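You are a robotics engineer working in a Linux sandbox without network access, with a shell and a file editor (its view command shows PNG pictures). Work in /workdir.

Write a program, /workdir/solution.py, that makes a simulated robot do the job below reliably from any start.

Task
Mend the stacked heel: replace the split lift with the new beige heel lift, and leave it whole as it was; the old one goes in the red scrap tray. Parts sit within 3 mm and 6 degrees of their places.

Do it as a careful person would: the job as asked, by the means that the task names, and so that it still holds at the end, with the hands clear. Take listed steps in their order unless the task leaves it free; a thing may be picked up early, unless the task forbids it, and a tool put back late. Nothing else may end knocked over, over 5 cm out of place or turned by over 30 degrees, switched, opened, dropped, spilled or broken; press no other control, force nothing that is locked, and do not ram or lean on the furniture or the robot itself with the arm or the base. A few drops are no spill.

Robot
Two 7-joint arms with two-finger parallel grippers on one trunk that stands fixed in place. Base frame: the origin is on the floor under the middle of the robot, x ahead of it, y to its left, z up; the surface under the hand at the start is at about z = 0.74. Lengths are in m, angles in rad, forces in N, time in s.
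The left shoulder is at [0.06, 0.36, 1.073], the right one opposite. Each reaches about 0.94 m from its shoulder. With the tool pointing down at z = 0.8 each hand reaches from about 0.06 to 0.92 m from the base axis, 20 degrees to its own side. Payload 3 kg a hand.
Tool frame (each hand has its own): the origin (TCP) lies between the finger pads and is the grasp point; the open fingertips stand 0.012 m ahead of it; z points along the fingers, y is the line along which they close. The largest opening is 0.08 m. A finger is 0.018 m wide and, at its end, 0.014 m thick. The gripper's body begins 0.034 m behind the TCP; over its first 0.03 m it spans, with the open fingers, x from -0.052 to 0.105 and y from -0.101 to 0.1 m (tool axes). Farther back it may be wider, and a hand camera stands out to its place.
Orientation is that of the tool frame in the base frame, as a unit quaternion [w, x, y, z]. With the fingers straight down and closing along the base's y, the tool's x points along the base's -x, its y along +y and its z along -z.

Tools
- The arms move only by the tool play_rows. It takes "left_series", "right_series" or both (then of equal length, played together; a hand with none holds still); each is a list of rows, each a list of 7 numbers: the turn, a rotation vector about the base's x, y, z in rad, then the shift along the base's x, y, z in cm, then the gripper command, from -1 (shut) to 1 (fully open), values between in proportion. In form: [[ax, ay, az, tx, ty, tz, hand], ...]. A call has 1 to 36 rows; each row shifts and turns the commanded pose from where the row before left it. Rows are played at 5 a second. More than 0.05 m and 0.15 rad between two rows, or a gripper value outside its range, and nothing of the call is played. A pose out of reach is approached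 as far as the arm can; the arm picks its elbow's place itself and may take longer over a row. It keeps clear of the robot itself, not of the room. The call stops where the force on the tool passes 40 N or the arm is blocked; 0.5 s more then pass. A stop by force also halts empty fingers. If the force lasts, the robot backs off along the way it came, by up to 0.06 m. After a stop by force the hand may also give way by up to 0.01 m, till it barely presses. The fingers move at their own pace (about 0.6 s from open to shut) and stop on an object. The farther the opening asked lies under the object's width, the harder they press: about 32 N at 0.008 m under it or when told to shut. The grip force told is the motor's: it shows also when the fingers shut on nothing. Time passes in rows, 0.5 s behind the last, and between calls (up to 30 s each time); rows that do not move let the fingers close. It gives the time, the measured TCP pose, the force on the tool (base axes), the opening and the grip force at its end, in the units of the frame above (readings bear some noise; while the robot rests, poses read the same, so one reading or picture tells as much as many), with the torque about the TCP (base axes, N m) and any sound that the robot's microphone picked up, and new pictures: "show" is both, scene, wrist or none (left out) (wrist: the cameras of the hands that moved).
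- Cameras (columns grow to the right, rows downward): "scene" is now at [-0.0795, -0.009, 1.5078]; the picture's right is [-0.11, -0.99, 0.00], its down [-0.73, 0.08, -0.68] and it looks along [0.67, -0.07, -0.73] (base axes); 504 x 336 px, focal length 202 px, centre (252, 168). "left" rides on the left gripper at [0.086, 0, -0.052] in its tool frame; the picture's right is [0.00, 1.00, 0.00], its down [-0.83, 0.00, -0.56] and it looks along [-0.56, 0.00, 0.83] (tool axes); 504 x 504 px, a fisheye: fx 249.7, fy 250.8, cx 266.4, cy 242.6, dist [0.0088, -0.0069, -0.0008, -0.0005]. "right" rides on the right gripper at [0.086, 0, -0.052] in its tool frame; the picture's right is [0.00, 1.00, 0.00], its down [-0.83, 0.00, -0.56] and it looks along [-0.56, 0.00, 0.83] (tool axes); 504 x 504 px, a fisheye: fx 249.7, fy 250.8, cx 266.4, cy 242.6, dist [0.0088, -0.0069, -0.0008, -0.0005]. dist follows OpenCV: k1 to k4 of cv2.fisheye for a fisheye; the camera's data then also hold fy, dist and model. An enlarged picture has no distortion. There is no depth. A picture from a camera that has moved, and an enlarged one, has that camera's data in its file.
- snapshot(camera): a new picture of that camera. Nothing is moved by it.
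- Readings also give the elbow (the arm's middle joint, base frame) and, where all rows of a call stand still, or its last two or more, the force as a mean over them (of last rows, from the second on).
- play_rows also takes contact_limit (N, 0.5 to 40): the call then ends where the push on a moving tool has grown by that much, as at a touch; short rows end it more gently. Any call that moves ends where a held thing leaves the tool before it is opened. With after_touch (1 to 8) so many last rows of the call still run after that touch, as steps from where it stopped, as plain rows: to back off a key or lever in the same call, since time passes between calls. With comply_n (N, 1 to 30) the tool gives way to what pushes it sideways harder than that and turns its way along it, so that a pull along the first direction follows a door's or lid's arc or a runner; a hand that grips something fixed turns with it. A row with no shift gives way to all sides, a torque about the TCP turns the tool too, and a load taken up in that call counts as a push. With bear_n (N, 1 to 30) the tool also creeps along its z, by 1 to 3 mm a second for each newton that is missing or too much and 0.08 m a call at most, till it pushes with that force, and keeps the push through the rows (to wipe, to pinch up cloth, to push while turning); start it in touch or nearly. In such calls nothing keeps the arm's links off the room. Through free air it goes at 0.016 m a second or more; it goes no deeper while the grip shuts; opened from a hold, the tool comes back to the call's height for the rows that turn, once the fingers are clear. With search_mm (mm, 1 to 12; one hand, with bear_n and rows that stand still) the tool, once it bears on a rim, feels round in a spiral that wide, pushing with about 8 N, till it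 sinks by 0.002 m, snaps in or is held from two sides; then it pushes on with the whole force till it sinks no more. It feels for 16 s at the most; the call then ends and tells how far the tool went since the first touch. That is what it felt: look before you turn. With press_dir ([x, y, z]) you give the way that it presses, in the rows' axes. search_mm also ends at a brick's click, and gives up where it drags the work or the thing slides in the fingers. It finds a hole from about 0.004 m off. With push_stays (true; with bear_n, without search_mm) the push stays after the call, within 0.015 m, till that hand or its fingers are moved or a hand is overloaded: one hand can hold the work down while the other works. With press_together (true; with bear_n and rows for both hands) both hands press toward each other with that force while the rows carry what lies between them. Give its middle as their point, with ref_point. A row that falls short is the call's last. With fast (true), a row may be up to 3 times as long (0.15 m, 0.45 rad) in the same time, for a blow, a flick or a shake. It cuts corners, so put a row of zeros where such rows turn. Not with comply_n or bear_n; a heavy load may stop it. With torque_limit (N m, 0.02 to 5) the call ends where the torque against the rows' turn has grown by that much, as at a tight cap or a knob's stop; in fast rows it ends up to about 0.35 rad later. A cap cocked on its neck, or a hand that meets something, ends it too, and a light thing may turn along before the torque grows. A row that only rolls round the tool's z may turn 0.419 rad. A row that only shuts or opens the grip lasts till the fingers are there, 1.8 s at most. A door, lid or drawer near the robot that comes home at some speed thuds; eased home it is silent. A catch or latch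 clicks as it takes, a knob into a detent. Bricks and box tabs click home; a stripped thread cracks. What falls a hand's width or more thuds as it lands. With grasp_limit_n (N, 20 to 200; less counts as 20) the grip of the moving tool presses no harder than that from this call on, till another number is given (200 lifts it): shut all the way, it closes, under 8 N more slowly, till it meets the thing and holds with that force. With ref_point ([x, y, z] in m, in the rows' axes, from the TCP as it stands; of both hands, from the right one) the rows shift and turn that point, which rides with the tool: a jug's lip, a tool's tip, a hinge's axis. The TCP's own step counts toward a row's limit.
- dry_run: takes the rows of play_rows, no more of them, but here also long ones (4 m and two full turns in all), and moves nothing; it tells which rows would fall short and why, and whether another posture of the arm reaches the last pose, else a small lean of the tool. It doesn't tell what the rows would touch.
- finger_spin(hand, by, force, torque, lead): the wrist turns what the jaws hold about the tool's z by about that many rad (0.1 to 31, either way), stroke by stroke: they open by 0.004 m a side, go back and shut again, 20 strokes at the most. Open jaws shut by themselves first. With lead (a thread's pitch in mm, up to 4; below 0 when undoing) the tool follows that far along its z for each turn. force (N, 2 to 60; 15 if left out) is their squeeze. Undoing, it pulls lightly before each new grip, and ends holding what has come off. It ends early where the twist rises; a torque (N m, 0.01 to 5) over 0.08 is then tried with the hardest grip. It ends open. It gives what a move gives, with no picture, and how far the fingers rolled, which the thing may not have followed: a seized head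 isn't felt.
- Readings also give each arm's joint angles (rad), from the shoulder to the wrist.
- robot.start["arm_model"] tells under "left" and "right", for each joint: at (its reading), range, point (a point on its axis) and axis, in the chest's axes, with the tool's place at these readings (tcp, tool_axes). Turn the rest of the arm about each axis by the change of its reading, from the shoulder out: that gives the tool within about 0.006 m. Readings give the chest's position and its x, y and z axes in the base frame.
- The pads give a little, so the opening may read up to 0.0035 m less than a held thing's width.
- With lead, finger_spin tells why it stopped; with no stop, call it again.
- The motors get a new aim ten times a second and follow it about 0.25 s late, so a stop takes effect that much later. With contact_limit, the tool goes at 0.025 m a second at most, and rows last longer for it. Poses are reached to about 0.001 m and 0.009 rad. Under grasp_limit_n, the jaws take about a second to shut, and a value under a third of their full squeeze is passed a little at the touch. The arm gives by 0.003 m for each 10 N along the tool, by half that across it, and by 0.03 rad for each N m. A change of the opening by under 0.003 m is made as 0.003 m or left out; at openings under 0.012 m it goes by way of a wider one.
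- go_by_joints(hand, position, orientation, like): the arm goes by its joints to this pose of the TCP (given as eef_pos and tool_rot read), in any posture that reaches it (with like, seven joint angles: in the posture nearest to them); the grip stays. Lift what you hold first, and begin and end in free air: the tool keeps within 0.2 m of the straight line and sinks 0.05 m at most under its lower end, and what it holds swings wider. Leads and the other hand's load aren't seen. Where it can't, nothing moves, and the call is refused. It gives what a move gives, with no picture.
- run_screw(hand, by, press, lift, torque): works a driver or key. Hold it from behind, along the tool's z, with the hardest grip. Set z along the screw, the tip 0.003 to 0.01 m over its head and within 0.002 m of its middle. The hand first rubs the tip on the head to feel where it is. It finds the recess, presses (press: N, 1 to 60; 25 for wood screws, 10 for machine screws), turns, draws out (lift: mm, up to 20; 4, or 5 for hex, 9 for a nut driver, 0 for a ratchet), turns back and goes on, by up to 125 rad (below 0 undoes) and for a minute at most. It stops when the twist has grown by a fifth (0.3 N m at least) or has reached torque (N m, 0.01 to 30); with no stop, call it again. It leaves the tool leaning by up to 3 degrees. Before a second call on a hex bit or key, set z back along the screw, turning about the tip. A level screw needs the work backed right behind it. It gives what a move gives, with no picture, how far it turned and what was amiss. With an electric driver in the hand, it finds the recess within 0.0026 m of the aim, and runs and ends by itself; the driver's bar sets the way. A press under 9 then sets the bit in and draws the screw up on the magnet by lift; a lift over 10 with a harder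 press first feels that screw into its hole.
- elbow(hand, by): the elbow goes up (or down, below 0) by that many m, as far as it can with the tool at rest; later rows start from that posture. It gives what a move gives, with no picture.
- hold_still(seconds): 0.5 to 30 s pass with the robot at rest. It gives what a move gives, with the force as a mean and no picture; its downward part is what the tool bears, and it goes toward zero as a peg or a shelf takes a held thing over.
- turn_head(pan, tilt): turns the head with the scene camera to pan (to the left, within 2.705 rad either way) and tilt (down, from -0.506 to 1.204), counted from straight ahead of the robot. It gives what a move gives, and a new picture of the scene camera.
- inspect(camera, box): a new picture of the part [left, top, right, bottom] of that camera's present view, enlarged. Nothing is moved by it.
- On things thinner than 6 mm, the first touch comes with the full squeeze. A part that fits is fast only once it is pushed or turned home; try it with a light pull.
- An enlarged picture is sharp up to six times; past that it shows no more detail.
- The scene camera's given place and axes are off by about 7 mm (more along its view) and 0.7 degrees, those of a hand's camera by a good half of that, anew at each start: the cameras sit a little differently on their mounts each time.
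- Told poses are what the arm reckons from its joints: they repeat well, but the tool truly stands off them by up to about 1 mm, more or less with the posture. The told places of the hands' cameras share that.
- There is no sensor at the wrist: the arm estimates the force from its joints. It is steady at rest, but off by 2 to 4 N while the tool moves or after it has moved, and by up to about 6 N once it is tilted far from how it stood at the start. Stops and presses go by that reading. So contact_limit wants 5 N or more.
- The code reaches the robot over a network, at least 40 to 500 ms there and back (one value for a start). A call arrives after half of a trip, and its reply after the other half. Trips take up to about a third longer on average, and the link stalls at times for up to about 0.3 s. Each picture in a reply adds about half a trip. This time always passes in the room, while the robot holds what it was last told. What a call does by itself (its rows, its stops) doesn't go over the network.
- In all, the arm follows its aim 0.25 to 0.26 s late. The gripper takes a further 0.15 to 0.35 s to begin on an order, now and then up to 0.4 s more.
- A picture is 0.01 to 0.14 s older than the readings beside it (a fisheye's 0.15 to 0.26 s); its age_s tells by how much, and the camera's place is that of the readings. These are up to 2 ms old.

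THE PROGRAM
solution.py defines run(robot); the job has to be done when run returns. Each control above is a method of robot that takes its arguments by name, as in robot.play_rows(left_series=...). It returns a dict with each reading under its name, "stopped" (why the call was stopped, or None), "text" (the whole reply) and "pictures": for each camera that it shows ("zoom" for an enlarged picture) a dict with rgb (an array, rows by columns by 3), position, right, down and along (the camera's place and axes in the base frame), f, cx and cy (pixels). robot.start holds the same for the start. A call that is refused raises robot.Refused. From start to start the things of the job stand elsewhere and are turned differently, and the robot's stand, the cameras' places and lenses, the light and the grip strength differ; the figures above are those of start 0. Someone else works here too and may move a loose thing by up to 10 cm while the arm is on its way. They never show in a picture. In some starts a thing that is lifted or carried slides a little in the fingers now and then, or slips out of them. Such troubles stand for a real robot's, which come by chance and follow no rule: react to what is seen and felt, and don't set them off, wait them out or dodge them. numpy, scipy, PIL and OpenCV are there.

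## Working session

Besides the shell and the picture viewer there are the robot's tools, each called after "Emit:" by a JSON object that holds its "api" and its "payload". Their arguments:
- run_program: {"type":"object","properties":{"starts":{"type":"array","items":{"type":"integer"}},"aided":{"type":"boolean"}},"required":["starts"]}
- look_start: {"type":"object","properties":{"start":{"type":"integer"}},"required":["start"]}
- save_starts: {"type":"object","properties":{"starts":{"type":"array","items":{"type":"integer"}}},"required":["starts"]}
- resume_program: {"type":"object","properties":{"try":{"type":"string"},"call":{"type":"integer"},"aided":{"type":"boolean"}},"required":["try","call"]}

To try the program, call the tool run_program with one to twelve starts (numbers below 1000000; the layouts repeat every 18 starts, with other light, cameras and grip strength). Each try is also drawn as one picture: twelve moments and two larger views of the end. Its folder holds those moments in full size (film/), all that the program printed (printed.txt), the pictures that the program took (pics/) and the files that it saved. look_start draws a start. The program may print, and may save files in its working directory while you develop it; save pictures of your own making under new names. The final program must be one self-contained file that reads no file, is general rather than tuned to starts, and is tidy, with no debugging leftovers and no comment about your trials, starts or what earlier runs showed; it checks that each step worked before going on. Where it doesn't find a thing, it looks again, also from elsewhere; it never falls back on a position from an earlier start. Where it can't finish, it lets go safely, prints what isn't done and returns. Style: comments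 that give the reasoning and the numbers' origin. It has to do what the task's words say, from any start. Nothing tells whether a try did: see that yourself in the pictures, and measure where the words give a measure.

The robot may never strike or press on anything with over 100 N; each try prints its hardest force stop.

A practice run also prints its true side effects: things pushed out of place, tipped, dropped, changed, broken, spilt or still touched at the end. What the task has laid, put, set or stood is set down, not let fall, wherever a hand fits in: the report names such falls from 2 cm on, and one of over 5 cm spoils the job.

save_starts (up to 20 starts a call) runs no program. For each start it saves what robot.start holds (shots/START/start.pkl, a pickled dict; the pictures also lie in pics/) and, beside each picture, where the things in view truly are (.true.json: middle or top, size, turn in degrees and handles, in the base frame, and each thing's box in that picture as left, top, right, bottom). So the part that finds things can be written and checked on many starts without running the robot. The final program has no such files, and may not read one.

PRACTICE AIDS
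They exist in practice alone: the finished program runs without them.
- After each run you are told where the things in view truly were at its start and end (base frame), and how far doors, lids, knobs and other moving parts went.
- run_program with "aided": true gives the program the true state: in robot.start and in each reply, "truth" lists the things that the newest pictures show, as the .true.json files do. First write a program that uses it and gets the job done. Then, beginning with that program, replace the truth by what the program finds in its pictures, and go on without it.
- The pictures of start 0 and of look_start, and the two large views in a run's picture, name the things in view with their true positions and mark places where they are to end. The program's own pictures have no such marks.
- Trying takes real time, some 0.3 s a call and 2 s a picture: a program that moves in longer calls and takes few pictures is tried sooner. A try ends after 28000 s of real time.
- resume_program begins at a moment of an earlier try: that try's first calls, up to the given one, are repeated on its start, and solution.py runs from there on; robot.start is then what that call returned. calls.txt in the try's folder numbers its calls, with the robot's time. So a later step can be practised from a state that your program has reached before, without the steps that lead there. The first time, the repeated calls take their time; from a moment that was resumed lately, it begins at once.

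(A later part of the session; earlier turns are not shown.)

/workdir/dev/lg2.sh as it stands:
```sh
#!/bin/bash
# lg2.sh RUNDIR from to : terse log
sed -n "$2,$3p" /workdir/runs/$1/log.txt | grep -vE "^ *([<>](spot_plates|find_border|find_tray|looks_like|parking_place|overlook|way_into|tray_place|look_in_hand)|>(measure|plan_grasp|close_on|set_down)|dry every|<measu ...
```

```bash
cd /workdir; dev/lg2.sh 040_start35 205 306 170 | grep -v "^ *#.* 1 T"; grep -n "<find_tray" runs/040_start35/log.txt
```

```text
 >scrap split
 #113 24 T(.641 -.132 .894 y79 t0) w.055 F [-0.9, 1.0, 0.3] 
 >look_at_tray
 <look_at_tray True
 #116 6 T(.642 -.129 .794 y78 t0) w.055 F [-1.4, 0.5, 1.0] 
 #117 10 T(.792 -.128 .794 y79 t0) w.044 F [-1.6, 2.4, 0.3] STOP 9  the held thing left the tool
PRINT The split slipped out of the fingers.
 >recover split
 #118 6 T(.792 -.128 .824 y79 t1) w.000 F [-2.1, 2.1, -1.4] 
 >search split [ .792 -.128 .794]
 #120 14 T(.769 -.147 .980 y-0 t0) w.080 F [0.4, 0.7, 1.8] 
 FIT018 split 1 ['FLAT'] P(.784 -.133 .751 y78.9 t0.0) q0.71 err [ 0.5 -2.5 -0.2] yaw 0.9 tt 0
 FIT019 split 1 ['FLAT'] P(.784 -.133 .751 y78.8 t0.0) q0.71 err [ 0.6 -2.4 -0.6] yaw 0.8 tt 0
 FIT020 split 1 ['PROPPED'] P(.784 -.133 .753 y78.9 t0.4) q0.73 err [ 0. -2.6 1.1] yaw 0.9 tt 0
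 FIT021 split 1 ['PROPPED'] P(.784 -.133 .752 y78.9 t0.2) q0.70 err [ 0.4 -2.5 -0. ] yaw 0.9 tt 0
 #123 14 T(.755 -.104 .979 y86 t0) w.080 F [-0.3, -0.7, -0.7] 
 FIT022 split 1 ['FLAT'] P(.785 -.131 .751 y78.6 t0.0) q0.86 err [ 1.8 -0.8 -0.1] yaw 0.6 tt 0
 >pick_up split
 <plan_grasp G(T(.000 .000 .006 y0 t0) o0.068)
 >grasp split G(T(.000 .000 .006 y0 t0) o0.068)
 #128 9 T(.786 -.131 .803 y79 t0) w.068 F [-2.0, -1.4, 1.5] 
 FIT023 split 1 ['FLAT'] P(.784 -.132 .751 y78.7 t0.1) q0.91 err [ 0.8 -1.3 -0.2] yaw 0.7 tt 0
 #130 6 T(.785 -.132 .773 y79 t0) w.068 F [0.4, 1.1, -0.5] 
 #131 13 CL T(.785 -.132 .756 y79 t0) w.068 F [0.3, 0.5, 3.0] touch13
 <close_on True
 #133 7 T(.784 -.132 .801 y79 t0) w.056 F [0.3, -0.3, -0.8] 
 <grasp True
 >scrap split
 #135 8 T(.641 -.129 .892 y78 t0) w.056 F [-1.2, 0.6, -0.1] 
 >look_at_tray
 <look_at_tray True
 #138 6 T(.643 -.128 .791 y78 t0) w.055 F [-1.5, -0.6, -1.0] 
 #139 10 T(.788 -.128 .793 y78 t0) w.033 F [-2.0, 0.4, 0.2] STOP 8  the held thing left the tool
PRINT The split slipped out of the fingers.
 >recover split
 #140 6 T(.787 -.128 .823 y78 t0) w.000 F [-0.7, 0.7, 1.0] 
 >search split [ .788 -.128 .793]
 #142 14 T(.768 -.146 .979 y0 t0) w.079 F [-0.5, 0.8, 0.0] 
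 FIT024 split 1 ['FLAT'] P(.764 -.128 .751 y78.2 t0.0) q0.86 err [-0.1 -1.4 -0.2] yaw 0.2 tt 0
 >pick_up split
 >plan_drag split P(.764 -.128 .751 y78.2 t0.0)
50:  <find_tray P(0.7916 -0.1324 0.7398 y1.1 t0.0)
216:      <find_tray P(0.7923 -0.1284 0.7398 y0.5 t0.0)
281:      <find_tray P(0.7929 -0.1280 0.7398 y0.1 t0.0)
```

```bash
cd /workdir && wc -l src/* && cat src/a_head.py && cat src/e_job.py
```

```text
  132 src/a_head.py
  441 src/b_vision.py
  207 src/c_room.py
  102 src/d_arm.py
  697 src/e_job.py
 1579 total
"""Mend a stacked heel: swap its split lift for the new beige one.

The heel is a stack of D-shaped plates on two pins, closed by a push-fit rubber top piece, and the split
lift is the lowest. The right arm takes the stack off plate by plate and parks the good plates on the
bench, lays the split lift in the scrap tray, threads the new lift and the parked plates on in their old
order and presses the top piece home. A part that slips or is moved is looked for and picked up again.
The left arm keeps out of the way, unless the top piece has fallen on its tread and must be turned over.

Everything is found with the right hand's camera, whose mounting error is first worked out on the heel.
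Lengths are in m, angles in rad, forces in N.
"""
from collections import namedtuple
from contextlib import suppress
from itertools import product

import cv2
import numpy as np
from scipy.optimize import least_squares
from scipy.spatial.transform import Rotation

# A plate is a half disc with straight sides that end at the flat breast. Its frame lies in the middle of
# its upper face, x toward the breast. Sizes are measured between the edges that the camera sees. The tint
# is (log red/green, log green/blue, log brightness) less the bench's, so the camera's gain and cast cancel.
Part = namedtuple("Part", "name length width tint holes")
SPLIT = Part("split lift", 0.0583, 0.0564, (-0.10, -0.24, -0.20), True)
NEW = Part("new beige lift", 0.0583, 0.0564, (0.05, 0.05, -0.08), True)
BROWN = Part("brown lift", 0.0540, 0.0529, (0.06, -0.15, -0.35), True)
CREAM = Part("cream lift", 0.0502, 0.0492, (-0.12, -0.15, 0.20), True)
RED = Part("red lift", 0.0462, 0.0461, (0.35, -0.22, -0.50), True)
TOP = Part("rubber top piece", 0.0439, 0.0441, (-0.11, -0.25, -1.05), False)
OLD_STACK = (SPLIT, BROWN, CREAM, RED, TOP)  # from the seat upward
NEW_STACK = (NEW, BROWN, CREAM, RED, TOP)
THICK = 0.008
HOLE_X, HOLE_RADIUS = 0.0089, 0.00275

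BENCH_Z = 0.74  # as given; a touch on the heel refines it
SEAT_HEIGHT, PIN_HEIGHT, HEEL_HEIGHT = 0.100, 0.137, 0.140  # over the bench, measured on the stand
PLATE_X, PLATE_HALF_WIDTH, PLATE_HEIGHT = (-0.050, 0.068), 0.054, 0.012  # its base, from the heel's axis
TRAY_SIZE = (0.140, 0.110, 0.030)
TRAY_WALL, TRAY_FLOOR = 0.006, 0.004
LEAFLET_WIDTH, LEAFLET_HEIGHT, LEAFLET_DEPTH, LEAFLET_LEAN = 0.42, 0.265, 0.193, 0.47

SHOULDER, MIRROR = np.array([0.06, -0.36]), np.array([1, -1])  # the right one; the left is its mirror image
DOWN = np.diag([-1.0, 1.0, -1.0])  # fingers straight down, the camera on the robot's side
UP = np.array([0.0, 0.0, 1.0])
FINGERTIP = 0.012  # ahead of the TCP
MAX_OPENING = 0.08


class Slipped(Exception):
    """The held part has left the fingers."""


class Blocked(Exception):
    """A move that should have been free has met something."""


class Stuck(Exception):
    """A step can't be done; the text says which."""


# ---------------------------------------------------------------- frames

def turn(vector):
    return Rotation.from_rotvec(vector).as_matrix()


def yawed(angle):
    return turn(angle * UP)


def turn_vector(matrix):
    return Rotation.from_matrix(matrix).as_rotvec()


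def unit(vector):
    return vector / np.maximum(np.linalg.norm(vector, axis=-1, keepdims=True), 1e-12)


def wrapped(angle):
    return (angle + np.pi) % (2 * np.pi) - np.pi


def grid(*axes):
    return np.stack(np.meshgrid(*axes, indexing="ij"), -1).reshape(-1, len(axes))


def best_first(rated):
    """The things of (merit, thing) pairs, by falling merit."""
    return [thing for _, thing in sorted(rated, key=lambda pair: -pair[0])]


class Pose:
    """A frame with origin p and axes R; pose @ x carries a pose or points out of it into its parent."""

    def __init__(self, p=(0, 0, 0), R=None):
        self.p = np.array(p, float)
        self.R = np.eye(3) if R is None else R

    def __matmul__(self, other):
        if isinstance(other, Pose):
            return Pose(self @ other.p, self.R @ other.R)
        return np.asarray(other) @ self.R.T + self.p

    def local(self, points):
        return (np.asarray(points) - self.p) @ self.R

    def inverse(self):
        return Pose(-self.p @ self.R, self.R.T)

    def shifted(self, shift):
        return Pose(self.p + shift, self.R)

    def changed(self, by):
        """Shifted by by[:3] and turned by by[3:6], in its own axes."""
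        return self @ Pose(by[:3], turn(by[3:6]))

    def at_height(self, z):
        return Pose([*self.p[:2], z], self.R)

    @property
    def yaw(self):
        return np.arctan2(self.R[1, 0] - self.R[0, 1], self.R[0, 0] + self.R[1, 1])

    @property
    def tilt(self):
        return np.arccos(np.clip(self.R[2, 2], -1, 1))


def level(place, yaw):
    return Pose(place, yawed(yaw))


# ---------------------------------------------------------------- the job

# How far a part may be off a guess: shifts along and turns about its x, y and z.
UNCALIBRATED = (0.008, 0.008, 0.008, 0.008, 0.008, 0.12)
ON_PINS = (0.001, 0.001, 0.0002, 0.004, 0.004, 0.02)
FLAT = (0.004, 0.004, 0.0004, 0.008, 0.008, 0.15)
PROPPED = (0.004, 0.004, 0.002, 0.12, 0.12, 0.15)
IN_HAND = (0.003, 0.001, 0.0006, 0.01, 0.03, 0.04)
SLID = (0.003, 0.001, 0.004, 0.02, 0.1, 0.06)
# Shares of a plate's edges that a fit meets. The bench's speckle gives up to 0.35 and a free fit to
# something else up to 0.7; a plate in the open gives 0.8 or more, one in shade or partly hidden 0.5.
SEEN, SURE = 0.45, 0.75

STANDOFF = 0.045  # from here the camera sees a whole part, and the fingers are clear of it
TOUCH_HEIGHT = 0.153  # of the TCP over the bench when shut fingers touch the top piece's ribs
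STEPS = 40  # for one part; an untroubled transfer takes two
LEFT_REST = Pose([0.35, 0.55, 1.2], DOWN)
MEETING = np.array([0.56, -0.08, 1.12])  # of the two hands: level wrists there clear the leaflet by 6 cm
COMPASS = [yawed(angle)[:, 0] for angle in np.arange(16) * np.pi / 8]


class Job:
    def __init__(self, robot):
        self.arm, self.left, self.scene = Arm(robot, "right"), Arm(robot, "left"), Scene()
        self.heel_sightings = []
        self.misses = []  # poses at which the part now in work was not got hold of
        self.left_to_do = ["the heel isn't taken apart", "the split lift isn't in the tray",
                           "the heel isn't rebuilt with the new lift", "the top piece isn't pressed home"]

    def run(self):
        self.clear_the_view()
        self.find_heel()
        self.calibrate()
        self.survey()
        self.search(NEW, self.scene.stand.p - [0.12, 0.05, 0])  # no heel is opened without its new lift
        for part in OLD_STACK[:0:-1]:
            self.transfer(part, self.park)
        self.left_to_do.pop(0)
        self.transfer(SPLIT, self.scrap)
        self.left_to_do.pop(0)
        for part in NEW_STACK:
            self.transfer(part, self.thread)
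        self.left_to_do.pop(0)
        self.press_home()
        self.left_to_do.pop(0)

    def finish(self):
        """Sets down whatever is still held and lifts the hand clear."""
        arm = self.arm
        try:
            if arm.held:
                self.park(arm.held)
        except (Slipped, Blocked, Stuck, arm.robot.Refused):
            with suppress(Slipped, Blocked):
                if arm.held:
                    arm.feel(arm.pose, arm.pose.at_height(self.scene.bench_z), 0.003)
            arm.let_go(0.014)
        arm.move(Pose([*arm.pose.p[:2], max(arm.pose.p[2], BENCH_Z + 0.31)], arm.pose.R), 0.02)

    # ------------------------------------------------------------ getting about

    def load(self):
        arm = self.arm
        return arm.hold @ underside(arm.held) if arm.held else ()

    def room(self, tools, solids):
        return self.scene.room(tools, max(self.arm.width, self.arm.opening), solids, self.load())

    def way(self, start, goal):
        """Poses up to goal along the lowest way that stays a centimetre clear, or as clear as its ends are."""
        solids = self.scene.solids()
        wanted = min(0.01, self.room([start, goal], solids) - 0.001)
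        for height in (0.0, *(self.scene.bench_z + np.arange(0.1, 0.4, 0.03))):
            corners = [start, *(end.at_height(height) for end in (start, goal) if end.p[2] < height), goal]
            legs = list(zip(corners, corners[1:]))
            if self.room([pose for leg in legs for pose in between(*leg, 0.015)], solids) > wanted:
                break
        return [pose for leg in legs for pose in between(*leg, 0.03)[1:]]

    def travel(self, *goals):
        poses = [self.arm.pose]
        for goal in goals:
            poses += self.way(poses[-1], goal)
        if not self.arm.play(rows_along(poses + poses[-1:] * 2, self.arm.opening)):
            raise Blocked

    def carry(self, goal):
        """Carries the held part low over the bench, and up or down only behind the heel, so that it
        has no long fall and doesn't land under the shoe if it slips."""
        scene, here = self.scene, self.arm.pose
        leaving, arriving = (scene.off_axis(end.p) < 0.03 for end in (here, goal))
        if leaving == arriving:
            return self.travel(goal)
        top = here if leaving else goal
        high = Pose([*scene.gate[:2], top.p[2]], top.R)
        low = high.at_height(scene.bench_z + FINGERTIP + STANDOFF)
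        self.travel(*((high, low) if leaving else (low, high)), goal)

    def overlook(self, target, yaw):
        """Brings the camera about 0.3 m over target, higher where the leaflet is in the way."""
        place = target + yawed(yaw) @ [0.04, 0, 0]
        place[:2] = SHOULDER + unit(place[:2] - SHOULDER) * np.clip(radius_of(place), 0.35, 0.74)
        for height in (0.24, 0.28, 0.32):
            tool = Pose([*place[:2], self.scene.bench_z + height], yawed(yaw) @ DOWN)
            if self.room([tool], self.scene.solids()) > 0.015:
                break
        self.travel(tool)
        return self.arm.snapshot()

    # ------------------------------------------------------------ the first look round

    def clear_the_view(self):
        self.left.move(self.left.pose.at_height(LEFT_REST.p[2]))
        self.left.move(LEFT_REST)
        self.arm.move(self.arm.pose.at_height(1.15))

    def fit(self, picture, plates, guess, spread):
        return fit_plates(picture, plates, self.scene.bench_tint, guess, spread)

    def find_heel(self):
        """Finds the stand's plate from high up and makes sure by the stack that stands over it."""
        arm, scene = self.arm, self.scene
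        for x, y in ((0.58, -0.02), (0.54, 0.12), (0.66, -0.16), (0.72, 0.04), (0.48, -0.12)):
            arm.swing(Pose([x, y, 1.15], turn([0, 0.2, 0]) @ DOWN))
            arm.stay(2)
            picture = arm.snapshot()
            scene.bench_tint = bench_tint_in(picture)
            scene.stand = find_stand(picture, scene.bench_tint)
            if scene.stand is not None:
                top = scene.seat(len(OLD_STACK) - 1)
                arm.move(scene.stand @ Pose([-0.06, 0, HEEL_HEIGHT + 0.1], DOWN))
                pose, share = self.fit(arm.close_up(top.p, 0.06), OLD_STACK, top, UNCALIBRATED)
                if share > SEEN:
                    scene.stand = level([*pose.p[:2], BENCH_Z], pose.yaw)
                    return
                arm.move(arm.pose.at_height(1.15))
        raise Stuck("the heel wasn't found")

    def calibrate(self):
        """Works out the camera's mount from views all round the heel and a touch on its top."""
        arm, scene = self.arm, self.scene
        views, top = [], scene.seat(len(OLD_STACK) - 1)
        for yaw, back, height in ((0.0, 0.06, 0.10), (1.4, 0.0, 0.035), (-0.8, 0.0, 0.035), (0.0, 0.0, 0.03),
                                  (0.7, 0.02, 0.05), (-0.4, 0.02, 0.06)):
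            arm.move(top @ Pose(R=yawed(yaw)) @ Pose([-back, 0, height], DOWN))
            arm.stay(2)
            picture = arm.close_up(top.p - 1.5 * THICK * UP, 0.052)
            pose, share = self.fit(picture, OLD_STACK, top, UNCALIBRATED)
            if share > SEEN:
                views.append((picture, pose))
            if len(views) == 4:
                break
        if len(views) < 3:
            raise Stuck("the heel can't be seen well enough")
        _, top, _ = calibrated(views, top, 0.003)
        scene.stand = level([*top.p[:2], BENCH_Z], top.yaw)
        scene.stand = scene.stand.at_height(self.touch_top(0.012) - TOUCH_HEIGHT)
        arm.mount, top, _ = calibrated(views, scene.seat(len(OLD_STACK) - 1), 0.0002)
        scene.stand = level([*top.p[:2], scene.bench_z], top.yaw)

    def touch_top(self, doubt, force=None):
        """The TCP's height when the shut fingers touch the top piece, after pressing it with force."""
        arm = self.arm
        touch = self.scene.stand @ Pose([0, 0, TOUCH_HEIGHT], DOWN)
        arm.move(backed(touch, 0.02))
        arm.grip(0.0)
        if not arm.feel(backed(touch, doubt), backed(touch, -doubt), 0.001):
            raise Stuck("there is no top piece where the heel should be")
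        if force:
            arm.stay(10, bear_n=force)
        height = arm.pose.p[2]
        arm.move(backed(touch, 0.02), 0.01)
        return height

    def survey(self):
        """Maps the bench from over the stand's near side, where the shoe hides neither leaflet nor tray."""
        arm, scene = self.arm, self.scene
        arm.grip(MAX_OPENING)
        arm.move(arm.pose.at_height(scene.bench_z + 0.3))
        for x, y in ((-0.02, 0.0), (0.08, -0.08), (-0.08, 0.06)):
            arm.move(scene.stand @ Pose([x, y, 0.37], DOWN))
            picture = arm.snapshot()
            scene.leaflet = scene.leaflet or find_leaflet(picture, scene.bench_tint, scene.stand)
            scene.tray = scene.tray or find_tray(picture, scene.bench_tint, scene.stand.p, 0.42)
            scene.bare = np.vstack([scene.bare, bare_places(picture, scene.bench_tint, scene.stand.p, 0.06)])
            if scene.leaflet and scene.tray:
                return
        if scene.tray is None:
            raise Stuck("the scrap tray wasn't found")

    # ------------------------------------------------------------ finding a loose part

    def measure(self, part, guess, tumbled=False):
        """The pose of a loose part near guess, and the share of its edges that a close-up shows there.

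        It may lie flat, flat on something low, propped up or, if it has tumbled, any way at all.
        """
        scene = self.scene
        picture = self.arm.close_up(guess.p, 0.058)
        low = guess.p[2] < scene.bench_z + 0.06

        def fitted(start, spread):
            pose, share = self.fit(picture, [part], start, spread)
            return pose, share * (likeness(face_tint(picture, part, pose) - scene.bench_tint, part) > 0.2)

        def landed(pose):
            return scene.landed(part, pose, picture.camera.p) if low else pose

        ground = scene.bench_z + (TRAY_FLOOR if scene.in_tray(guess) else 0.0)
< truncated lines 350-556 >
...ene, solids, ways = self.scene, self.scene.solids(part), []
        for out in COMPASS:
            path = pose.p + np.linspace(0, 0.06, 12)[:, None] * out
            gaps = np.min([solid.distance(path) for solid in solids], 0)
            # The part must stay on the bench, should come no nearer to what it touches, and tips most easily flatwise.
            if np.linalg.norm(scene.bare[:, :2] - path[-1, :2], axis=1).min() < 0.05:
                ways.append((gaps[-1] + 3 * (gaps.min() - gaps[0]) + 0.1 * abs(out @ pose.R[:, 2]), 0.06 * out))
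        away, rim = unit((pose.p - scene.stand.p) * [1, 1, 0]), pose @ (underside(part) + 0.5 * THICK * UP)
        for way, ahead, lean in product(best_first(ways)[:4], (-0.2, 0.05, 0.32), (0.0, 0.2, 0.35, 0.5, 0.6, 0.7)):
            spot = pose @ (ahead * part.width * unit(way @ pose.R * [1, 1, 0]))
            if pose.tilt > 0.7:
                heights = rim @ (UP + 4 * (ahead + 0.2) * away)
                spot = rim[heights > heights.max() - 0.002].mean(0)
            for toward, yaw in product(COMPASS if lean else COMPASS[:1], np.arange(24) * np.pi / 12):
                if lean and toward @ away < 0.1:
                    continue
                axes = turn(lean * np.cross(UP, toward)) @ yawed(yaw) @ DOWN
                tips = finger_points(0.0) @ axes.T
                tool = Pose(spot - tips[tips[:, 2] < tips[:, 2].min() + 0.001].mean(0), axes)
                end = tool.shifted(way + (scene.bench_z + THICK - spot[2]) * UP)
                if (wrist_allows(tool) and scene.room([tool], 0.0, solids) > 0
                        and scene.room([backed(tool, 0.03), tool.shifted(way / 2), end], 0.0, solids) > 0
                        and self.arm.reaches(backed(tool, 0.03), tool, end)):
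                    return tool, way
        return None

    def drag(self, tool, way):
        """Draws a hemmed-in part into the open with the fingertips, which grip it better than the bench does."""
        arm = self.arm
        arm.grip(0.0)
        self.travel(backed(tool, 0.03))
        if arm.feel(backed(tool, 0.012), tool.shifted(-0.005 * UP)):
            arm.move(arm.pose.shifted(way), 0.004, bear_n=6, press_dir=[0, 0, -1])
        arm.move(backed(arm.pose, 0.02), 0.005)

    # ------------------------------------------------------------ putting down

    def lower(self, tool):
        """Lowers the held part till it touches, and tells whether the hand then is about as low as tool."""
        self.arm.feel(tool.shifted(0.014 * UP), tool.shifted(-0.006 * UP), 0.0012)
        return self.arm.pose.p[2] < tool.p[2] + 0.6 * THICK

    def leave(self, part):
        """Lets go of the part that was set down, backs off and notes how it lies."""
        arm = self.arm
        pose = arm.pose @ arm.hold
        self.scene.lying[part] = level(pose.p, pose.yaw)
        arm.let_go(0.007)
        arm.move(arm.pose.shifted(STANDOFF * UP), 0.01)
        seen, share = self.measure(part, self.scene.lying[part])
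        if share < SEEN:
            self.search(part, pose.p)
        else:
            self.scene.lying[part] = seen

    def parking_place(self):
        """Where the held part is to lie: on bare bench, where the plain grasp can take it again.

        It is best near the gate, off the way to the tray, and where no other part lies on the way to it.
        """
        arm, scene = self.arm, self.scene
        places = scene.bare[(radius_of(scene.bare) > 0.33) & (radius_of(scene.bare) < 0.72)]
        gate = scene.gate[:2]

        def off_way(points, goals):
            way = goals - gate
            share = np.clip(((points - gate) * way).sum(-1) / ((way * way).sum(-1) + 1e-9), 0, 1)
            return np.linalg.norm(points - gate - share[..., None] * way, axis=-1)

        costs = np.abs(np.linalg.norm(places[:, :2] - gate, axis=1) - 0.12)
        costs += 3 * np.maximum(0.1 - off_way(places[:, :2], scene.tray.p[:2]), 0)
        for other in (pose.p[:2] for pose in scene.lying.values()):
            costs += np.where(np.linalg.norm(places[:, :2] - other, axis=1) < 0.088, np.inf, 0)
            costs += 2 * np.maximum(0.07 - np.minimum(off_way(other, places[:, :2]), off_way(places[:, :2], other)), 0)
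        solids = scene.solids()
        turns = (0.0, 0.5, -0.5, 1.0, 1.57, 2.3, 3.0)
        options = [(cost + 0.04 * abs(by), place, by) for cost, place in zip(costs, places) for by in turns
                   if np.isfinite(cost)]
        for _, place, by in sorted(options, key=lambda option: option[0]):
            pose = level([*place[:2], scene.bench_z + THICK], scene.stand.yaw + by)
            tool, plain = pose @ arm.hold.inverse(), pose @ PLAIN
            # Checked 12 mm up, the room is that beside the hand and not the bench under its fingertips.
            if (wrist_allows(tool) and wrist_allows(plain)
                    and scene.room([plain.shifted(0.012 * UP)], MAX_OPENING, solids) > 0.012
                    and scene.room([tool.shifted(0.006 * UP)], arm.width + 0.01, solids) > 0):
                return tool
        raise Stuck("there is no free place on the bench")

    def park(self, part):
        """Sets the held part down on the bench; elsewhere, if something has come to lie at the first place."""
        arm, scene = self.arm, self.scene
        for first in (True, False):
            tool = self.parking_place()
            self.carry(tool.shifted(STANDOFF * UP))
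            if self.lower(tool) or not first:
                break
            arm.move(tool.shifted(STANDOFF * UP), 0.01)
            scene.bare = scene.bare[np.linalg.norm(scene.bare - tool @ arm.hold.p, axis=1) > 0.07]
        self.leave(part)
        return True

    def tray_place(self):
        """The tool's pose for laying the held part in the tray. A far tray takes a leaning hand."""
        arm, scene = self.arm, self.scene
        solids, load = scene.solids(), self.load()
        lean_axis = np.cross(unit(np.append(scene.tray.p[:2] - SHOULDER, 0)), UP)
        for lean in (0.0, 0.1, 0.2, 0.3, 0.4, 0.5):
            options = []
            for yaw, x, y in product(np.arange(-1, 3.3, np.pi / 8), (0, -0.006, -0.015, 0.006), (0, -0.008, 0.008)):
                pose = Pose(scene.tray @ [x, y, TRAY_FLOOR], turn(lean * lean_axis) @ yawed(scene.tray.yaw + yaw))
                tool = pose @ arm.hold.inverse()
                lowest = (tool @ np.vstack([finger_points(arm.width + 0.007), load]))[:, 2].min()
                tool = tool.shifted((scene.bench_z + TRAY_FLOOR - lowest) * UP)
                if wrist_allows(tool):
                    way_in = [tool.shifted(by * UP) for by in (0.002, 0.04)]
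                    sides = [solid for solid in solids if solid.frame.p[2] > scene.bench_z]
                    options.append((scene.room(way_in, arm.width + 0.007, sides, load) - 0.05 * np.hypot(x, y), tool))
            room, tool = max(options, key=lambda option: option[0])
            if room > -0.001 and arm.reaches(tool.shifted(STANDOFF * UP), tool.shifted([0.01, 0, -0.005])):
                return tool
        raise Stuck("the scrap tray is out of reach")

    def way_into_tray(self):
        """The tool's poses beside the tray, over it and in it.

        The first two hold the part a centimetre over the rim, so that it can't fall in from a height.
        """
        scene, inside = self.scene, self.tray_place()
        over = inside.shifted((TRAY_SIZE[2] - TRAY_FLOOR + 0.01) * UP)
        gates = [over.shifted(0.15 * out) for out in COMPASS]  # half the tray, half a part and 5 cm
        for beside in sorted(gates, key=lambda gate: np.linalg.norm(gate.p - scene.stand.p)):
            if self.room([beside.shifted(0.1 * UP), *between(beside, over, 0.02)], scene.solids()) > 0.004:
                return beside, over, inside
        raise Stuck("there is no way into the scrap tray")

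    def look_at_tray(self):
        """Notes where the tray stands now, for it is loose, and tells whether that is where it stood."""
        scene, known = self.scene, self.scene.tray
        tray = find_tray(self.arm.snapshot(), scene.bench_tint, known.p, 0.2)
        for yaw in (0.0, 1.5):
            tray = tray or find_tray(self.overlook(known.p - [0.15, 0, 0], yaw), scene.bench_tint, known.p, 0.25)
        if tray is None:
            raise Stuck("the scrap tray wasn't found")
        scene.tray = tray
        return np.linalg.norm(tray.p - known.p) < 0.02

    def scrap(self, part):
        """Lays the held part in the tray and tells whether it is then seen to lie there."""
        arm, scene = self.arm, self.scene
        self.carry(self.way_into_tray()[0].shifted(0.1 * UP))
        if not self.look_at_tray():
            return False
        beside, over, inside = self.way_into_tray()
        self.travel(beside)
        if not arm.move(over, 0.02):
            raise Blocked
        self.lower(inside)
        self.leave(part)
        self.travel(inside.shifted(0.12 * UP))
        self.look_at_tray()
        return scene.in_tray(scene.lying[part])

    # ------------------------------------------------------------ rebuilding

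    def over_pins(self, hold, gap):
        """The tool's pose that holds a plate square over the pins, its underside gap above their tips."""
        return self.scene.stand @ Pose([0, 0, PIN_HEIGHT + THICK + gap]) @ hold.inverse()

    def look_in_hand(self):
        """Measures how the held part lies in the fingers. Gives the picture, or None where it can't."""
        arm = self.arm
        picture = arm.close_up(arm.pose @ arm.hold.p, 0.045)
        guess = arm.pose @ arm.hold
        pose, share = self.fit(picture, [arm.held], guess, IN_HAND)
        if share < 0.6:
            slid, slid_share = self.fit(picture, [arm.held], guess, SLID)
            if slid_share > share + 0.1:
                pose, share = slid, slid_share
        if share < 0.9 * SEEN:
            return None
        arm.hold = arm.pose.inverse() @ pose
        return picture

    def holds_plainly(self):
        off = self.arm.hold.inverse() @ PLAIN.inverse()
        return np.linalg.norm(turn_vector(off.R)) < 0.15 and np.all(np.abs(off.p) < [0.014, 0.004, 0.007])

    def thread(self, part):
        """Lowers the held part over the pins onto the stack. One held awry is set down and taken anew."""
        arm, scene = self.arm, self.scene
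        picture = None
        if self.holds_plainly():
            self.carry(self.over_pins(arm.hold, 0.014))
            picture = self.look_in_hand()
        if picture is None or not self.holds_plainly():
            self.park(part)
            return False
        if part is TOP and not shows_tread(picture, arm.pose @ arm.hold):  # a lift's two faces are alike
            print("The top piece lies upside down; turning it over.")
            self.turn_over(part)
            return False
        seated = scene.seat(len(scene.stack)) @ arm.hold.inverse()
        # On the pins' tips a lift stands 13 mm high or more, the top piece 5 mm; its last 1.5 mm take a press.
        allowed = 0.003 if part is TOP else 0.008
        arm.feel(self.over_pins(arm.hold, 0.008), seated.shifted(-0.003 * UP))
        if arm.pose.p[2] - seated.p[2] > allowed:
            arm.stay(2, bear_n=8, search_mm=4)  # it stands on the pins' tips: feel round for them
        if arm.pose.p[2] - seated.p[2] > allowed:
            arm.move(arm.pose.at_height(self.over_pins(arm.hold, 0.014).p[2]), 0.003)
            self.park(part)
            return False
        if part is TOP:
            arm.stay(8, bear_n=25)
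        arm.let_go(0.012)
        arm.move(arm.pose.at_height(self.over_pins(PLAIN.inverse(), 0.014).p[2]), 0.01)
        if self.is_seated(part):
            scene.stack.append(part)
        return part in scene.stack

    def turn_over(self, part):
        """Hands the held part to the left hand, which takes it from its other face and sets it down."""
        arm, left, scene = self.arm, self.left, self.scene
        reach = np.maximum(radius_of(scene.bare), radius_of(scene.bare[:, :2] * MIRROR))
        room = np.min([solid.distance(scene.bare + z * UP) for solid in scene.solids() for z in (0, 0.1)], 0)
        place = scene.bare[np.argmax(np.minimum(room, 0.16) - np.abs(reach - 0.6) / 10 - (reach > 0.72))]
        down = level(place + THICK * UP, 0.0) @ PLAIN
        try:
            self.travel(Pose(MEETING, DOWN))
            arm.move(Pose(MEETING, turn([np.pi / 2, 0, 0]) @ yawed(-np.pi / 2) @ DOWN))
            # The fingers face each other and close crosswise, the left ones ending flush with the far face.
            take = Pose(arm.pose @ arm.hold.p, turn([-np.pi / 2, 0, 0]) @ DOWN) @ Pose([0, 0, -FINGERTIP])
            left.swing(Pose(MEETING + [0, 0.35, 0], DOWN))
            left.move(backed(take, 0.15))
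            if left.feel(backed(take, 0.02), take):
                raise Blocked
            left.grip(0.0)
            if abs(left.width - part.length) > 0.005:
                raise Blocked
            arm.let_go(0.02)
            left.held = part
            arm.move(backed(arm.pose, 0.1), 0.02)
            arm.move(Pose(MEETING - [0, 0.32, 0], DOWN))
            for goal in (Pose(MEETING, DOWN), down.shifted(0.26 * UP), down.shifted(STANDOFF * UP)):
                left.move(goal, 0.03)
            left.feel(down.shifted(0.014 * UP), down.shifted(-0.008 * UP))
        finally:
            left.let_go(MAX_OPENING)
            left.move(backed(left.pose, 0.1), 0.02)
            left.move(Pose([*left.pose.p[:2], MEETING[2]], left.pose.R))
            left.swing(LEFT_REST)
        self.search(part, place)

    def is_seated(self, part):
        """Whether a look from behind the heel shows the part lying squarely on the stack."""
        arm, scene = self.arm, self.scene
        seat = scene.seat(len(scene.stack))
        arm.grip(MAX_OPENING)
        arm.move(scene.stand @ Pose([-0.01, 0, PIN_HEIGHT + 0.035], DOWN))
        picture = arm.close_up(seat.p, 0.05)
        pose, share = self.fit(picture, [part], seat, (0.0015, 0.0015, 0.001, 0.01, 0.01, 0.03))
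        return (share > 0.9 * SEEN and np.linalg.norm(pose.p - seat.p) < 0.003
                and likeness(face_tint(picture, part, pose) - scene.bench_tint, part) > 0.2)

    def press_home(self):
        """Presses the top piece with the shut fingers till it feels as low as it did at the start."""
        for force in (25, 30, 30):
            self.touch_top(0.006, force)
            if self.touch_top(0.004) - self.scene.bench_z < TOUCH_HEIGHT + 0.0008:
                return
        raise Stuck("the top piece stands proud")


def run(robot):
    job = Job(robot)
    try:
        job.run()
    except (Stuck, Blocked, robot.Refused) as trouble:
        print(f"Stopped: {str(trouble) or 'the hand is blocked'}. Not done: {'; '.join(job.left_to_do)}.")
    else:
        print("The heel is mended and the split lift lies in the scrap tray.")
    job.finish()
```

```bash
cd /workdir && cat src/c_room.py
```

```text
# ---------------------------------------------------------------- room for the hand

class Solid:
    """A box from low to high in some frame, its upright edges rounded to a radius."""

    def __init__(self, frame, low, high, radius=0.0):
        self.frame = frame @ Pose(np.add(low, high) / 2)
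        self.half, self.radius = np.subtract(high, low) / 2, radius

    def distance(self, points):
        over = np.abs(self.frame.local(points)) - self.half
        flat = over[..., :2] + self.radius
        side = np.linalg.norm(np.maximum(flat, 0), axis=-1) + np.minimum(flat.max(-1), 0) - self.radius
        return (np.hypot(np.maximum(side, 0), np.maximum(over[..., 2], 0))
                + np.minimum(np.maximum(side, over[..., 2]), 0))


def column(frame, x, y, radius, bottom, top):
    return Solid(frame, (x - radius, y - radius, bottom), (x + radius, y + radius, top), radius)


def stand_solids(stand, layers):
    """Base plate, post, seat, stack, pins, the rising sole and its clamp, as measured."""
    solids = [Solid(stand, (PLATE_X[0], -PLATE_HALF_WIDTH, 0), (PLATE_X[1], PLATE_HALF_WIDTH, PLATE_HEIGHT)),
              column(stand, 0.006, 0, 0.022, 0, 0.08), column(stand, 0, 0, 0.035, 0.078, SEAT_HEIGHT),
              column(stand, 0, 0, 0.028, SEAT_HEIGHT, SEAT_HEIGHT + layers * THICK),
              Solid(stand, (-0.011, -0.002, SEAT_HEIGHT), (0.011, 0.002, PIN_HEIGHT))]
    return solids + [Solid(stand, (x_from, -half, bottom), (x_to, half, top)) for x_from, x_to, half, bottom, top in (
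        (0.0, 0.06, 0.034, 0.075, 0.103), (0.06, 0.10, 0.038, 0.080, 0.120), (0.10, 0.14, 0.047, 0.080, 0.138),
        (0.14, 0.228, 0.053, 0.085, 0.152), (0.135, 0.165, 0.068, 0.090, 0.158))]


def leaflet_solids(leaflet):
    """Its leaning face, a centimetre proud for what the picture can't tell, and the prop behind it."""
    half = LEAFLET_WIDTH / 2 + 0.01
    face = leaflet @ Pose(R=turn([-LEAFLET_LEAN, 0, 0]))
    return [Solid(face, (-half, -0.01, -0.02), (half, 0.04, LEAFLET_HEIGHT / np.cos(LEAFLET_LEAN) + 0.01)),
            Solid(leaflet, (-half, 0.06, 0), (half, LEAFLET_DEPTH + 0.01, 0.1))]


def tray_solids(tray):
    x, y, height = TRAY_SIZE[0] / 2, TRAY_SIZE[1] / 2, TRAY_SIZE[2]
    return [Solid(tray, low, high) for low, high in (
        ((-x, -y, -0.02), (x, y, TRAY_FLOOR - 0.001)),
        ((-x, -y, 0), (TRAY_WALL - x, y, height)), ((x - TRAY_WALL, -y, 0), (x, y, height)),
        ((-x, -y, 0), (x, TRAY_WALL - y, height)), ((-x, y - TRAY_WALL, 0), (x, y, height)))]


def plate_solids(part, pose):
    x, y = part.length / 2, part.width / 2
    return [column(pose, y - x, 0, y, -THICK, 0), Solid(pose, (y - x, -y, -THICK), (x, y, 0))]


def lie_alike(one, other):
    """Whether two poses put a plate in about the same place and plane, whichever face they show."""
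    middles = [pose @ (-0.5 * THICK * UP) for pose in (one, other)]
    return np.linalg.norm(middles[0] - middles[1]) < 0.008 and abs(one.R[:, 2] @ other.R[:, 2]) > np.cos(0.35)


def box_skin(low, high, step):
    points = grid(*(np.linspace(a, b, int(np.ceil(abs(b - a) / step)) + 1) for a, b in zip(low, high)))
    return points[(np.isclose(points, low) | np.isclose(points, high)).any(1)]


# In the tool's frame: the gripper's body, the block behind it, the camera and the wrist.
HAND_POINTS = np.vstack([box_skin((-0.022, -0.102, -0.045), (0.022, 0.102, -0.034), 0.015),
                         box_skin((-0.033, -0.102, -0.125), (0.033, 0.102, -0.046), 0.022),
                         box_skin((-0.052, -0.015, -0.085), (-0.033, 0.015, -0.045), 0.02),
                         box_skin((0.033, -0.016, -0.081), (0.108, 0.016, -0.046), 0.019),
                         box_skin((-0.05, -0.05, -0.27), (0.05, 0.05, -0.125), 0.05)])


def finger_points(opening):
    """Each finger is 14 mm thick at its end and 26 mm from 2.5 cm farther back."""
    rings = [grid([-0.0105, 0, 0.0105], opening / 2 + np.linspace(0, thick, 3), [z]) for z, thick in (
        (FINGERTIP, 0.014), (0.004, 0.014), (-0.005, 0.014), (-0.013, 0.021), (-0.022, 0.026), (-0.03, 0.026))]
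    return np.vstack(rings + [ring * [1, -1, 1] for ring in rings])


def tool_yaw(tool):
    """The hand's turn about the vertical, within the one turn that is centred on the wrist's range.

    The last joint runs from -3.65 to 2.08 and reads the bearing from the shoulder less this turn.
    """
    middle = np.arctan2(*(tool.p[:2] - SHOULDER)[::-1]) + 0.785
    return middle + wrapped(Pose(R=tool.R @ DOWN).yaw - middle), middle


def wrist_allows(tool):
    yaw, middle = tool_yaw(tool)
    return abs(yaw - middle) < 2.6  # half the range is 2.86


def radius_of(place):
    return np.linalg.norm(place[..., :2] - SHOULDER, axis=-1)


def between(start, goal, step):
    """Poses from start to goal, turning the way that the wrist's range allows; rows may turn 0.15 rad."""
    yaws = [tool_yaw(pose)[0] for pose in (start, goal)]
    leans = [turn_vector(pose.R @ DOWN @ yawed(-yaw)) for pose, yaw in zip((start, goal), yaws)]
    swing = abs(yaws[1] - yaws[0]) + np.linalg.norm(leans[1] - leans[0])
    count = int(np.ceil(max(np.linalg.norm(goal.p - start.p) / step, swing / 0.13, 1)))
    return [Pose(start.p + s * (goal.p - start.p),
                 turn(leans[0] + s * (leans[1] - leans[0])) @ yawed(yaws[0] + s * (yaws[1] - yaws[0])) @ DOWN)
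            for s in np.linspace(0, 1, count + 1)]


def backed(tool, by):
    return tool @ Pose([0, 0, -by])


class Scene:
    """What is known of the bench and the things on it."""

    def __init__(self):
        self.bench_tint = self.stand = self.leaflet = self.tray = None
        self.bare = np.zeros((0, 3))
        self.stack = list(OLD_STACK)
        self.lying = {}  # the last seen pose of each loose part

    @property
    def bench_z(self):
        return self.stand.p[2]

    def seat(self, layer):
        """The pose of the plate that lies in this layer of the heel, the lowest being 0."""
        return self.stand @ Pose([0, 0, SEAT_HEIGHT + (layer + 1) * THICK])

    @property
    def gate(self):
        """The place behind the heel where the hand can rise past the seat with 2 cm to spare."""
        return self.stand @ [-0.11, 0, 0]

    def off_axis(self, place):
        return np.linalg.norm(place[:2] - self.stand.p[:2])

    def in_tray(self, pose):
        if self.tray is None:
            return False
        return bool(np.all(np.abs(self.tray.local(pose.p)) < np.multiply(TRAY_SIZE, [0.4, 0.4, 1])))

    def solids(self, without=None):
        solids = stand_solids(self.stand, len(self.stack))
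        solids += leaflet_solids(self.leaflet) if self.leaflet else []
        solids += tray_solids(self.tray) if self.tray else []
        for part, pose in self.lying.items():
            solids += plate_solids(part, pose) if part is not without else []
        return solids

    def room(self, tools, opening, solids, load=()):
        """The least spare room of the hand over these poses, and of load, points that it carries.

        The fingers are placed to a millimetre or two; the body gets 5 mm more for its coarser model.
        """
        close = np.vstack([finger_points(opening), np.reshape(load, (-1, 3))])
        points = np.vstack([close, HAND_POINTS])
        margins = np.where(np.arange(len(points)) < len(close), 0.0, 0.005)
        world = np.array([tool @ points for tool in tools])
        gaps = np.min([solid.distance(world) for solid in solids], 0) - 0.001
        return (np.minimum(gaps, world[..., 2] - self.bench_z) - margins).min()

    def landed(self, part, pose, eye):
        """The pose moved along the line of sight, which a picture hardly fixes, till the part rests on
        the bench or on something low."""
        shifts = np.arange(0.04, -0.04, -0.0005)[:, None] * (eye - pose.p) / (eye[2] - pose.p[2])
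        points = pose @ underside(part) + shifts[:, None]
        gaps = [solid.distance(points) for solid in self.solids(part) if solid.frame.p[2] < self.bench_z + 0.03]
        sunk = np.min([points[..., 2] - self.bench_z, *gaps], (0, 2)) < -0.001
        return pose.shifted(shifts[max(np.argmax(sunk) - 3, 0)])

    def hides(self, eye, target):
        """Whether the stand or the leaflet lies on the line of sight."""
        line = target + np.linspace(0.012, np.linalg.norm(eye - target), 60)[:, None] * unit(eye - target)
        solids = stand_solids(self.stand, len(self.stack)) + (leaflet_solids(self.leaflet) if self.leaflet else [])
        return min(solid.distance(line).min() for solid in solids) < -0.002


# A grasp is the tool's pose in the part's frame. The plain one has the pads on the straight sides, the
# camera behind the round back, and the fingertips 2 mm short of the underside so that they take one plate.
Grasp = namedtuple("Grasp", "tool span opening")
TIP_GAP = 0.002
PLAIN = Pose([0, 0, FINGERTIP + TIP_GAP - THICK], DOWN)


def grasps_for(part):
    """Ways to pinch a plate's rim, the best first: from any side, leaning, off centre, shallow or tight."""
    rated = []
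    for heading, shift, lean in product(range(16), (0, 0.005, -0.005, 0.012, -0.012),
                                        (0, 0.2, -0.2, 0.4, -0.4, 0.6, 0.75)):
        frame = Pose(R=yawed(heading * np.pi / 8))
        along, across, _ = frame.local(outline(part, 0.001)[0]).T
        # The pads have to meet the part at its widest, and a leaning pad is in effect narrower.
        met = across[np.abs(along - shift) < 0.008 - 0.005 * abs(lean)]
        if np.ptp(met) < np.ptp(across) - 0.0015:
            continue
        # A leaning pad holds by its lower corner, so that corner is what lies on the middle.
        corner = 0.0105 * np.clip(lean / 0.6, -1, 1)
        lift = (0.0105 - abs(corner)) * abs(np.sin(lean)) + TIP_GAP - THICK
        tool = (frame @ Pose([shift, (met.max() + met.min()) / 2, lift], turn([0, lean, 0]))
                @ Pose([-corner, 0, FINGERTIP], DOWN))
        cost = 3 * (heading != 0) + 1.5 * (heading % 4 != 0) + 4 * abs(lean) + 100 * abs(shift)
        for shallow, play in product((0, 0.002), (0.012, 0.006)):
            rated.append((-cost - 500 * shallow - 0.7 * (play < 0.01),
                          Grasp(tool.shifted(shallow * UP), np.ptp(met), np.ptp(across) + play)))
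    return best_first(rated)
```

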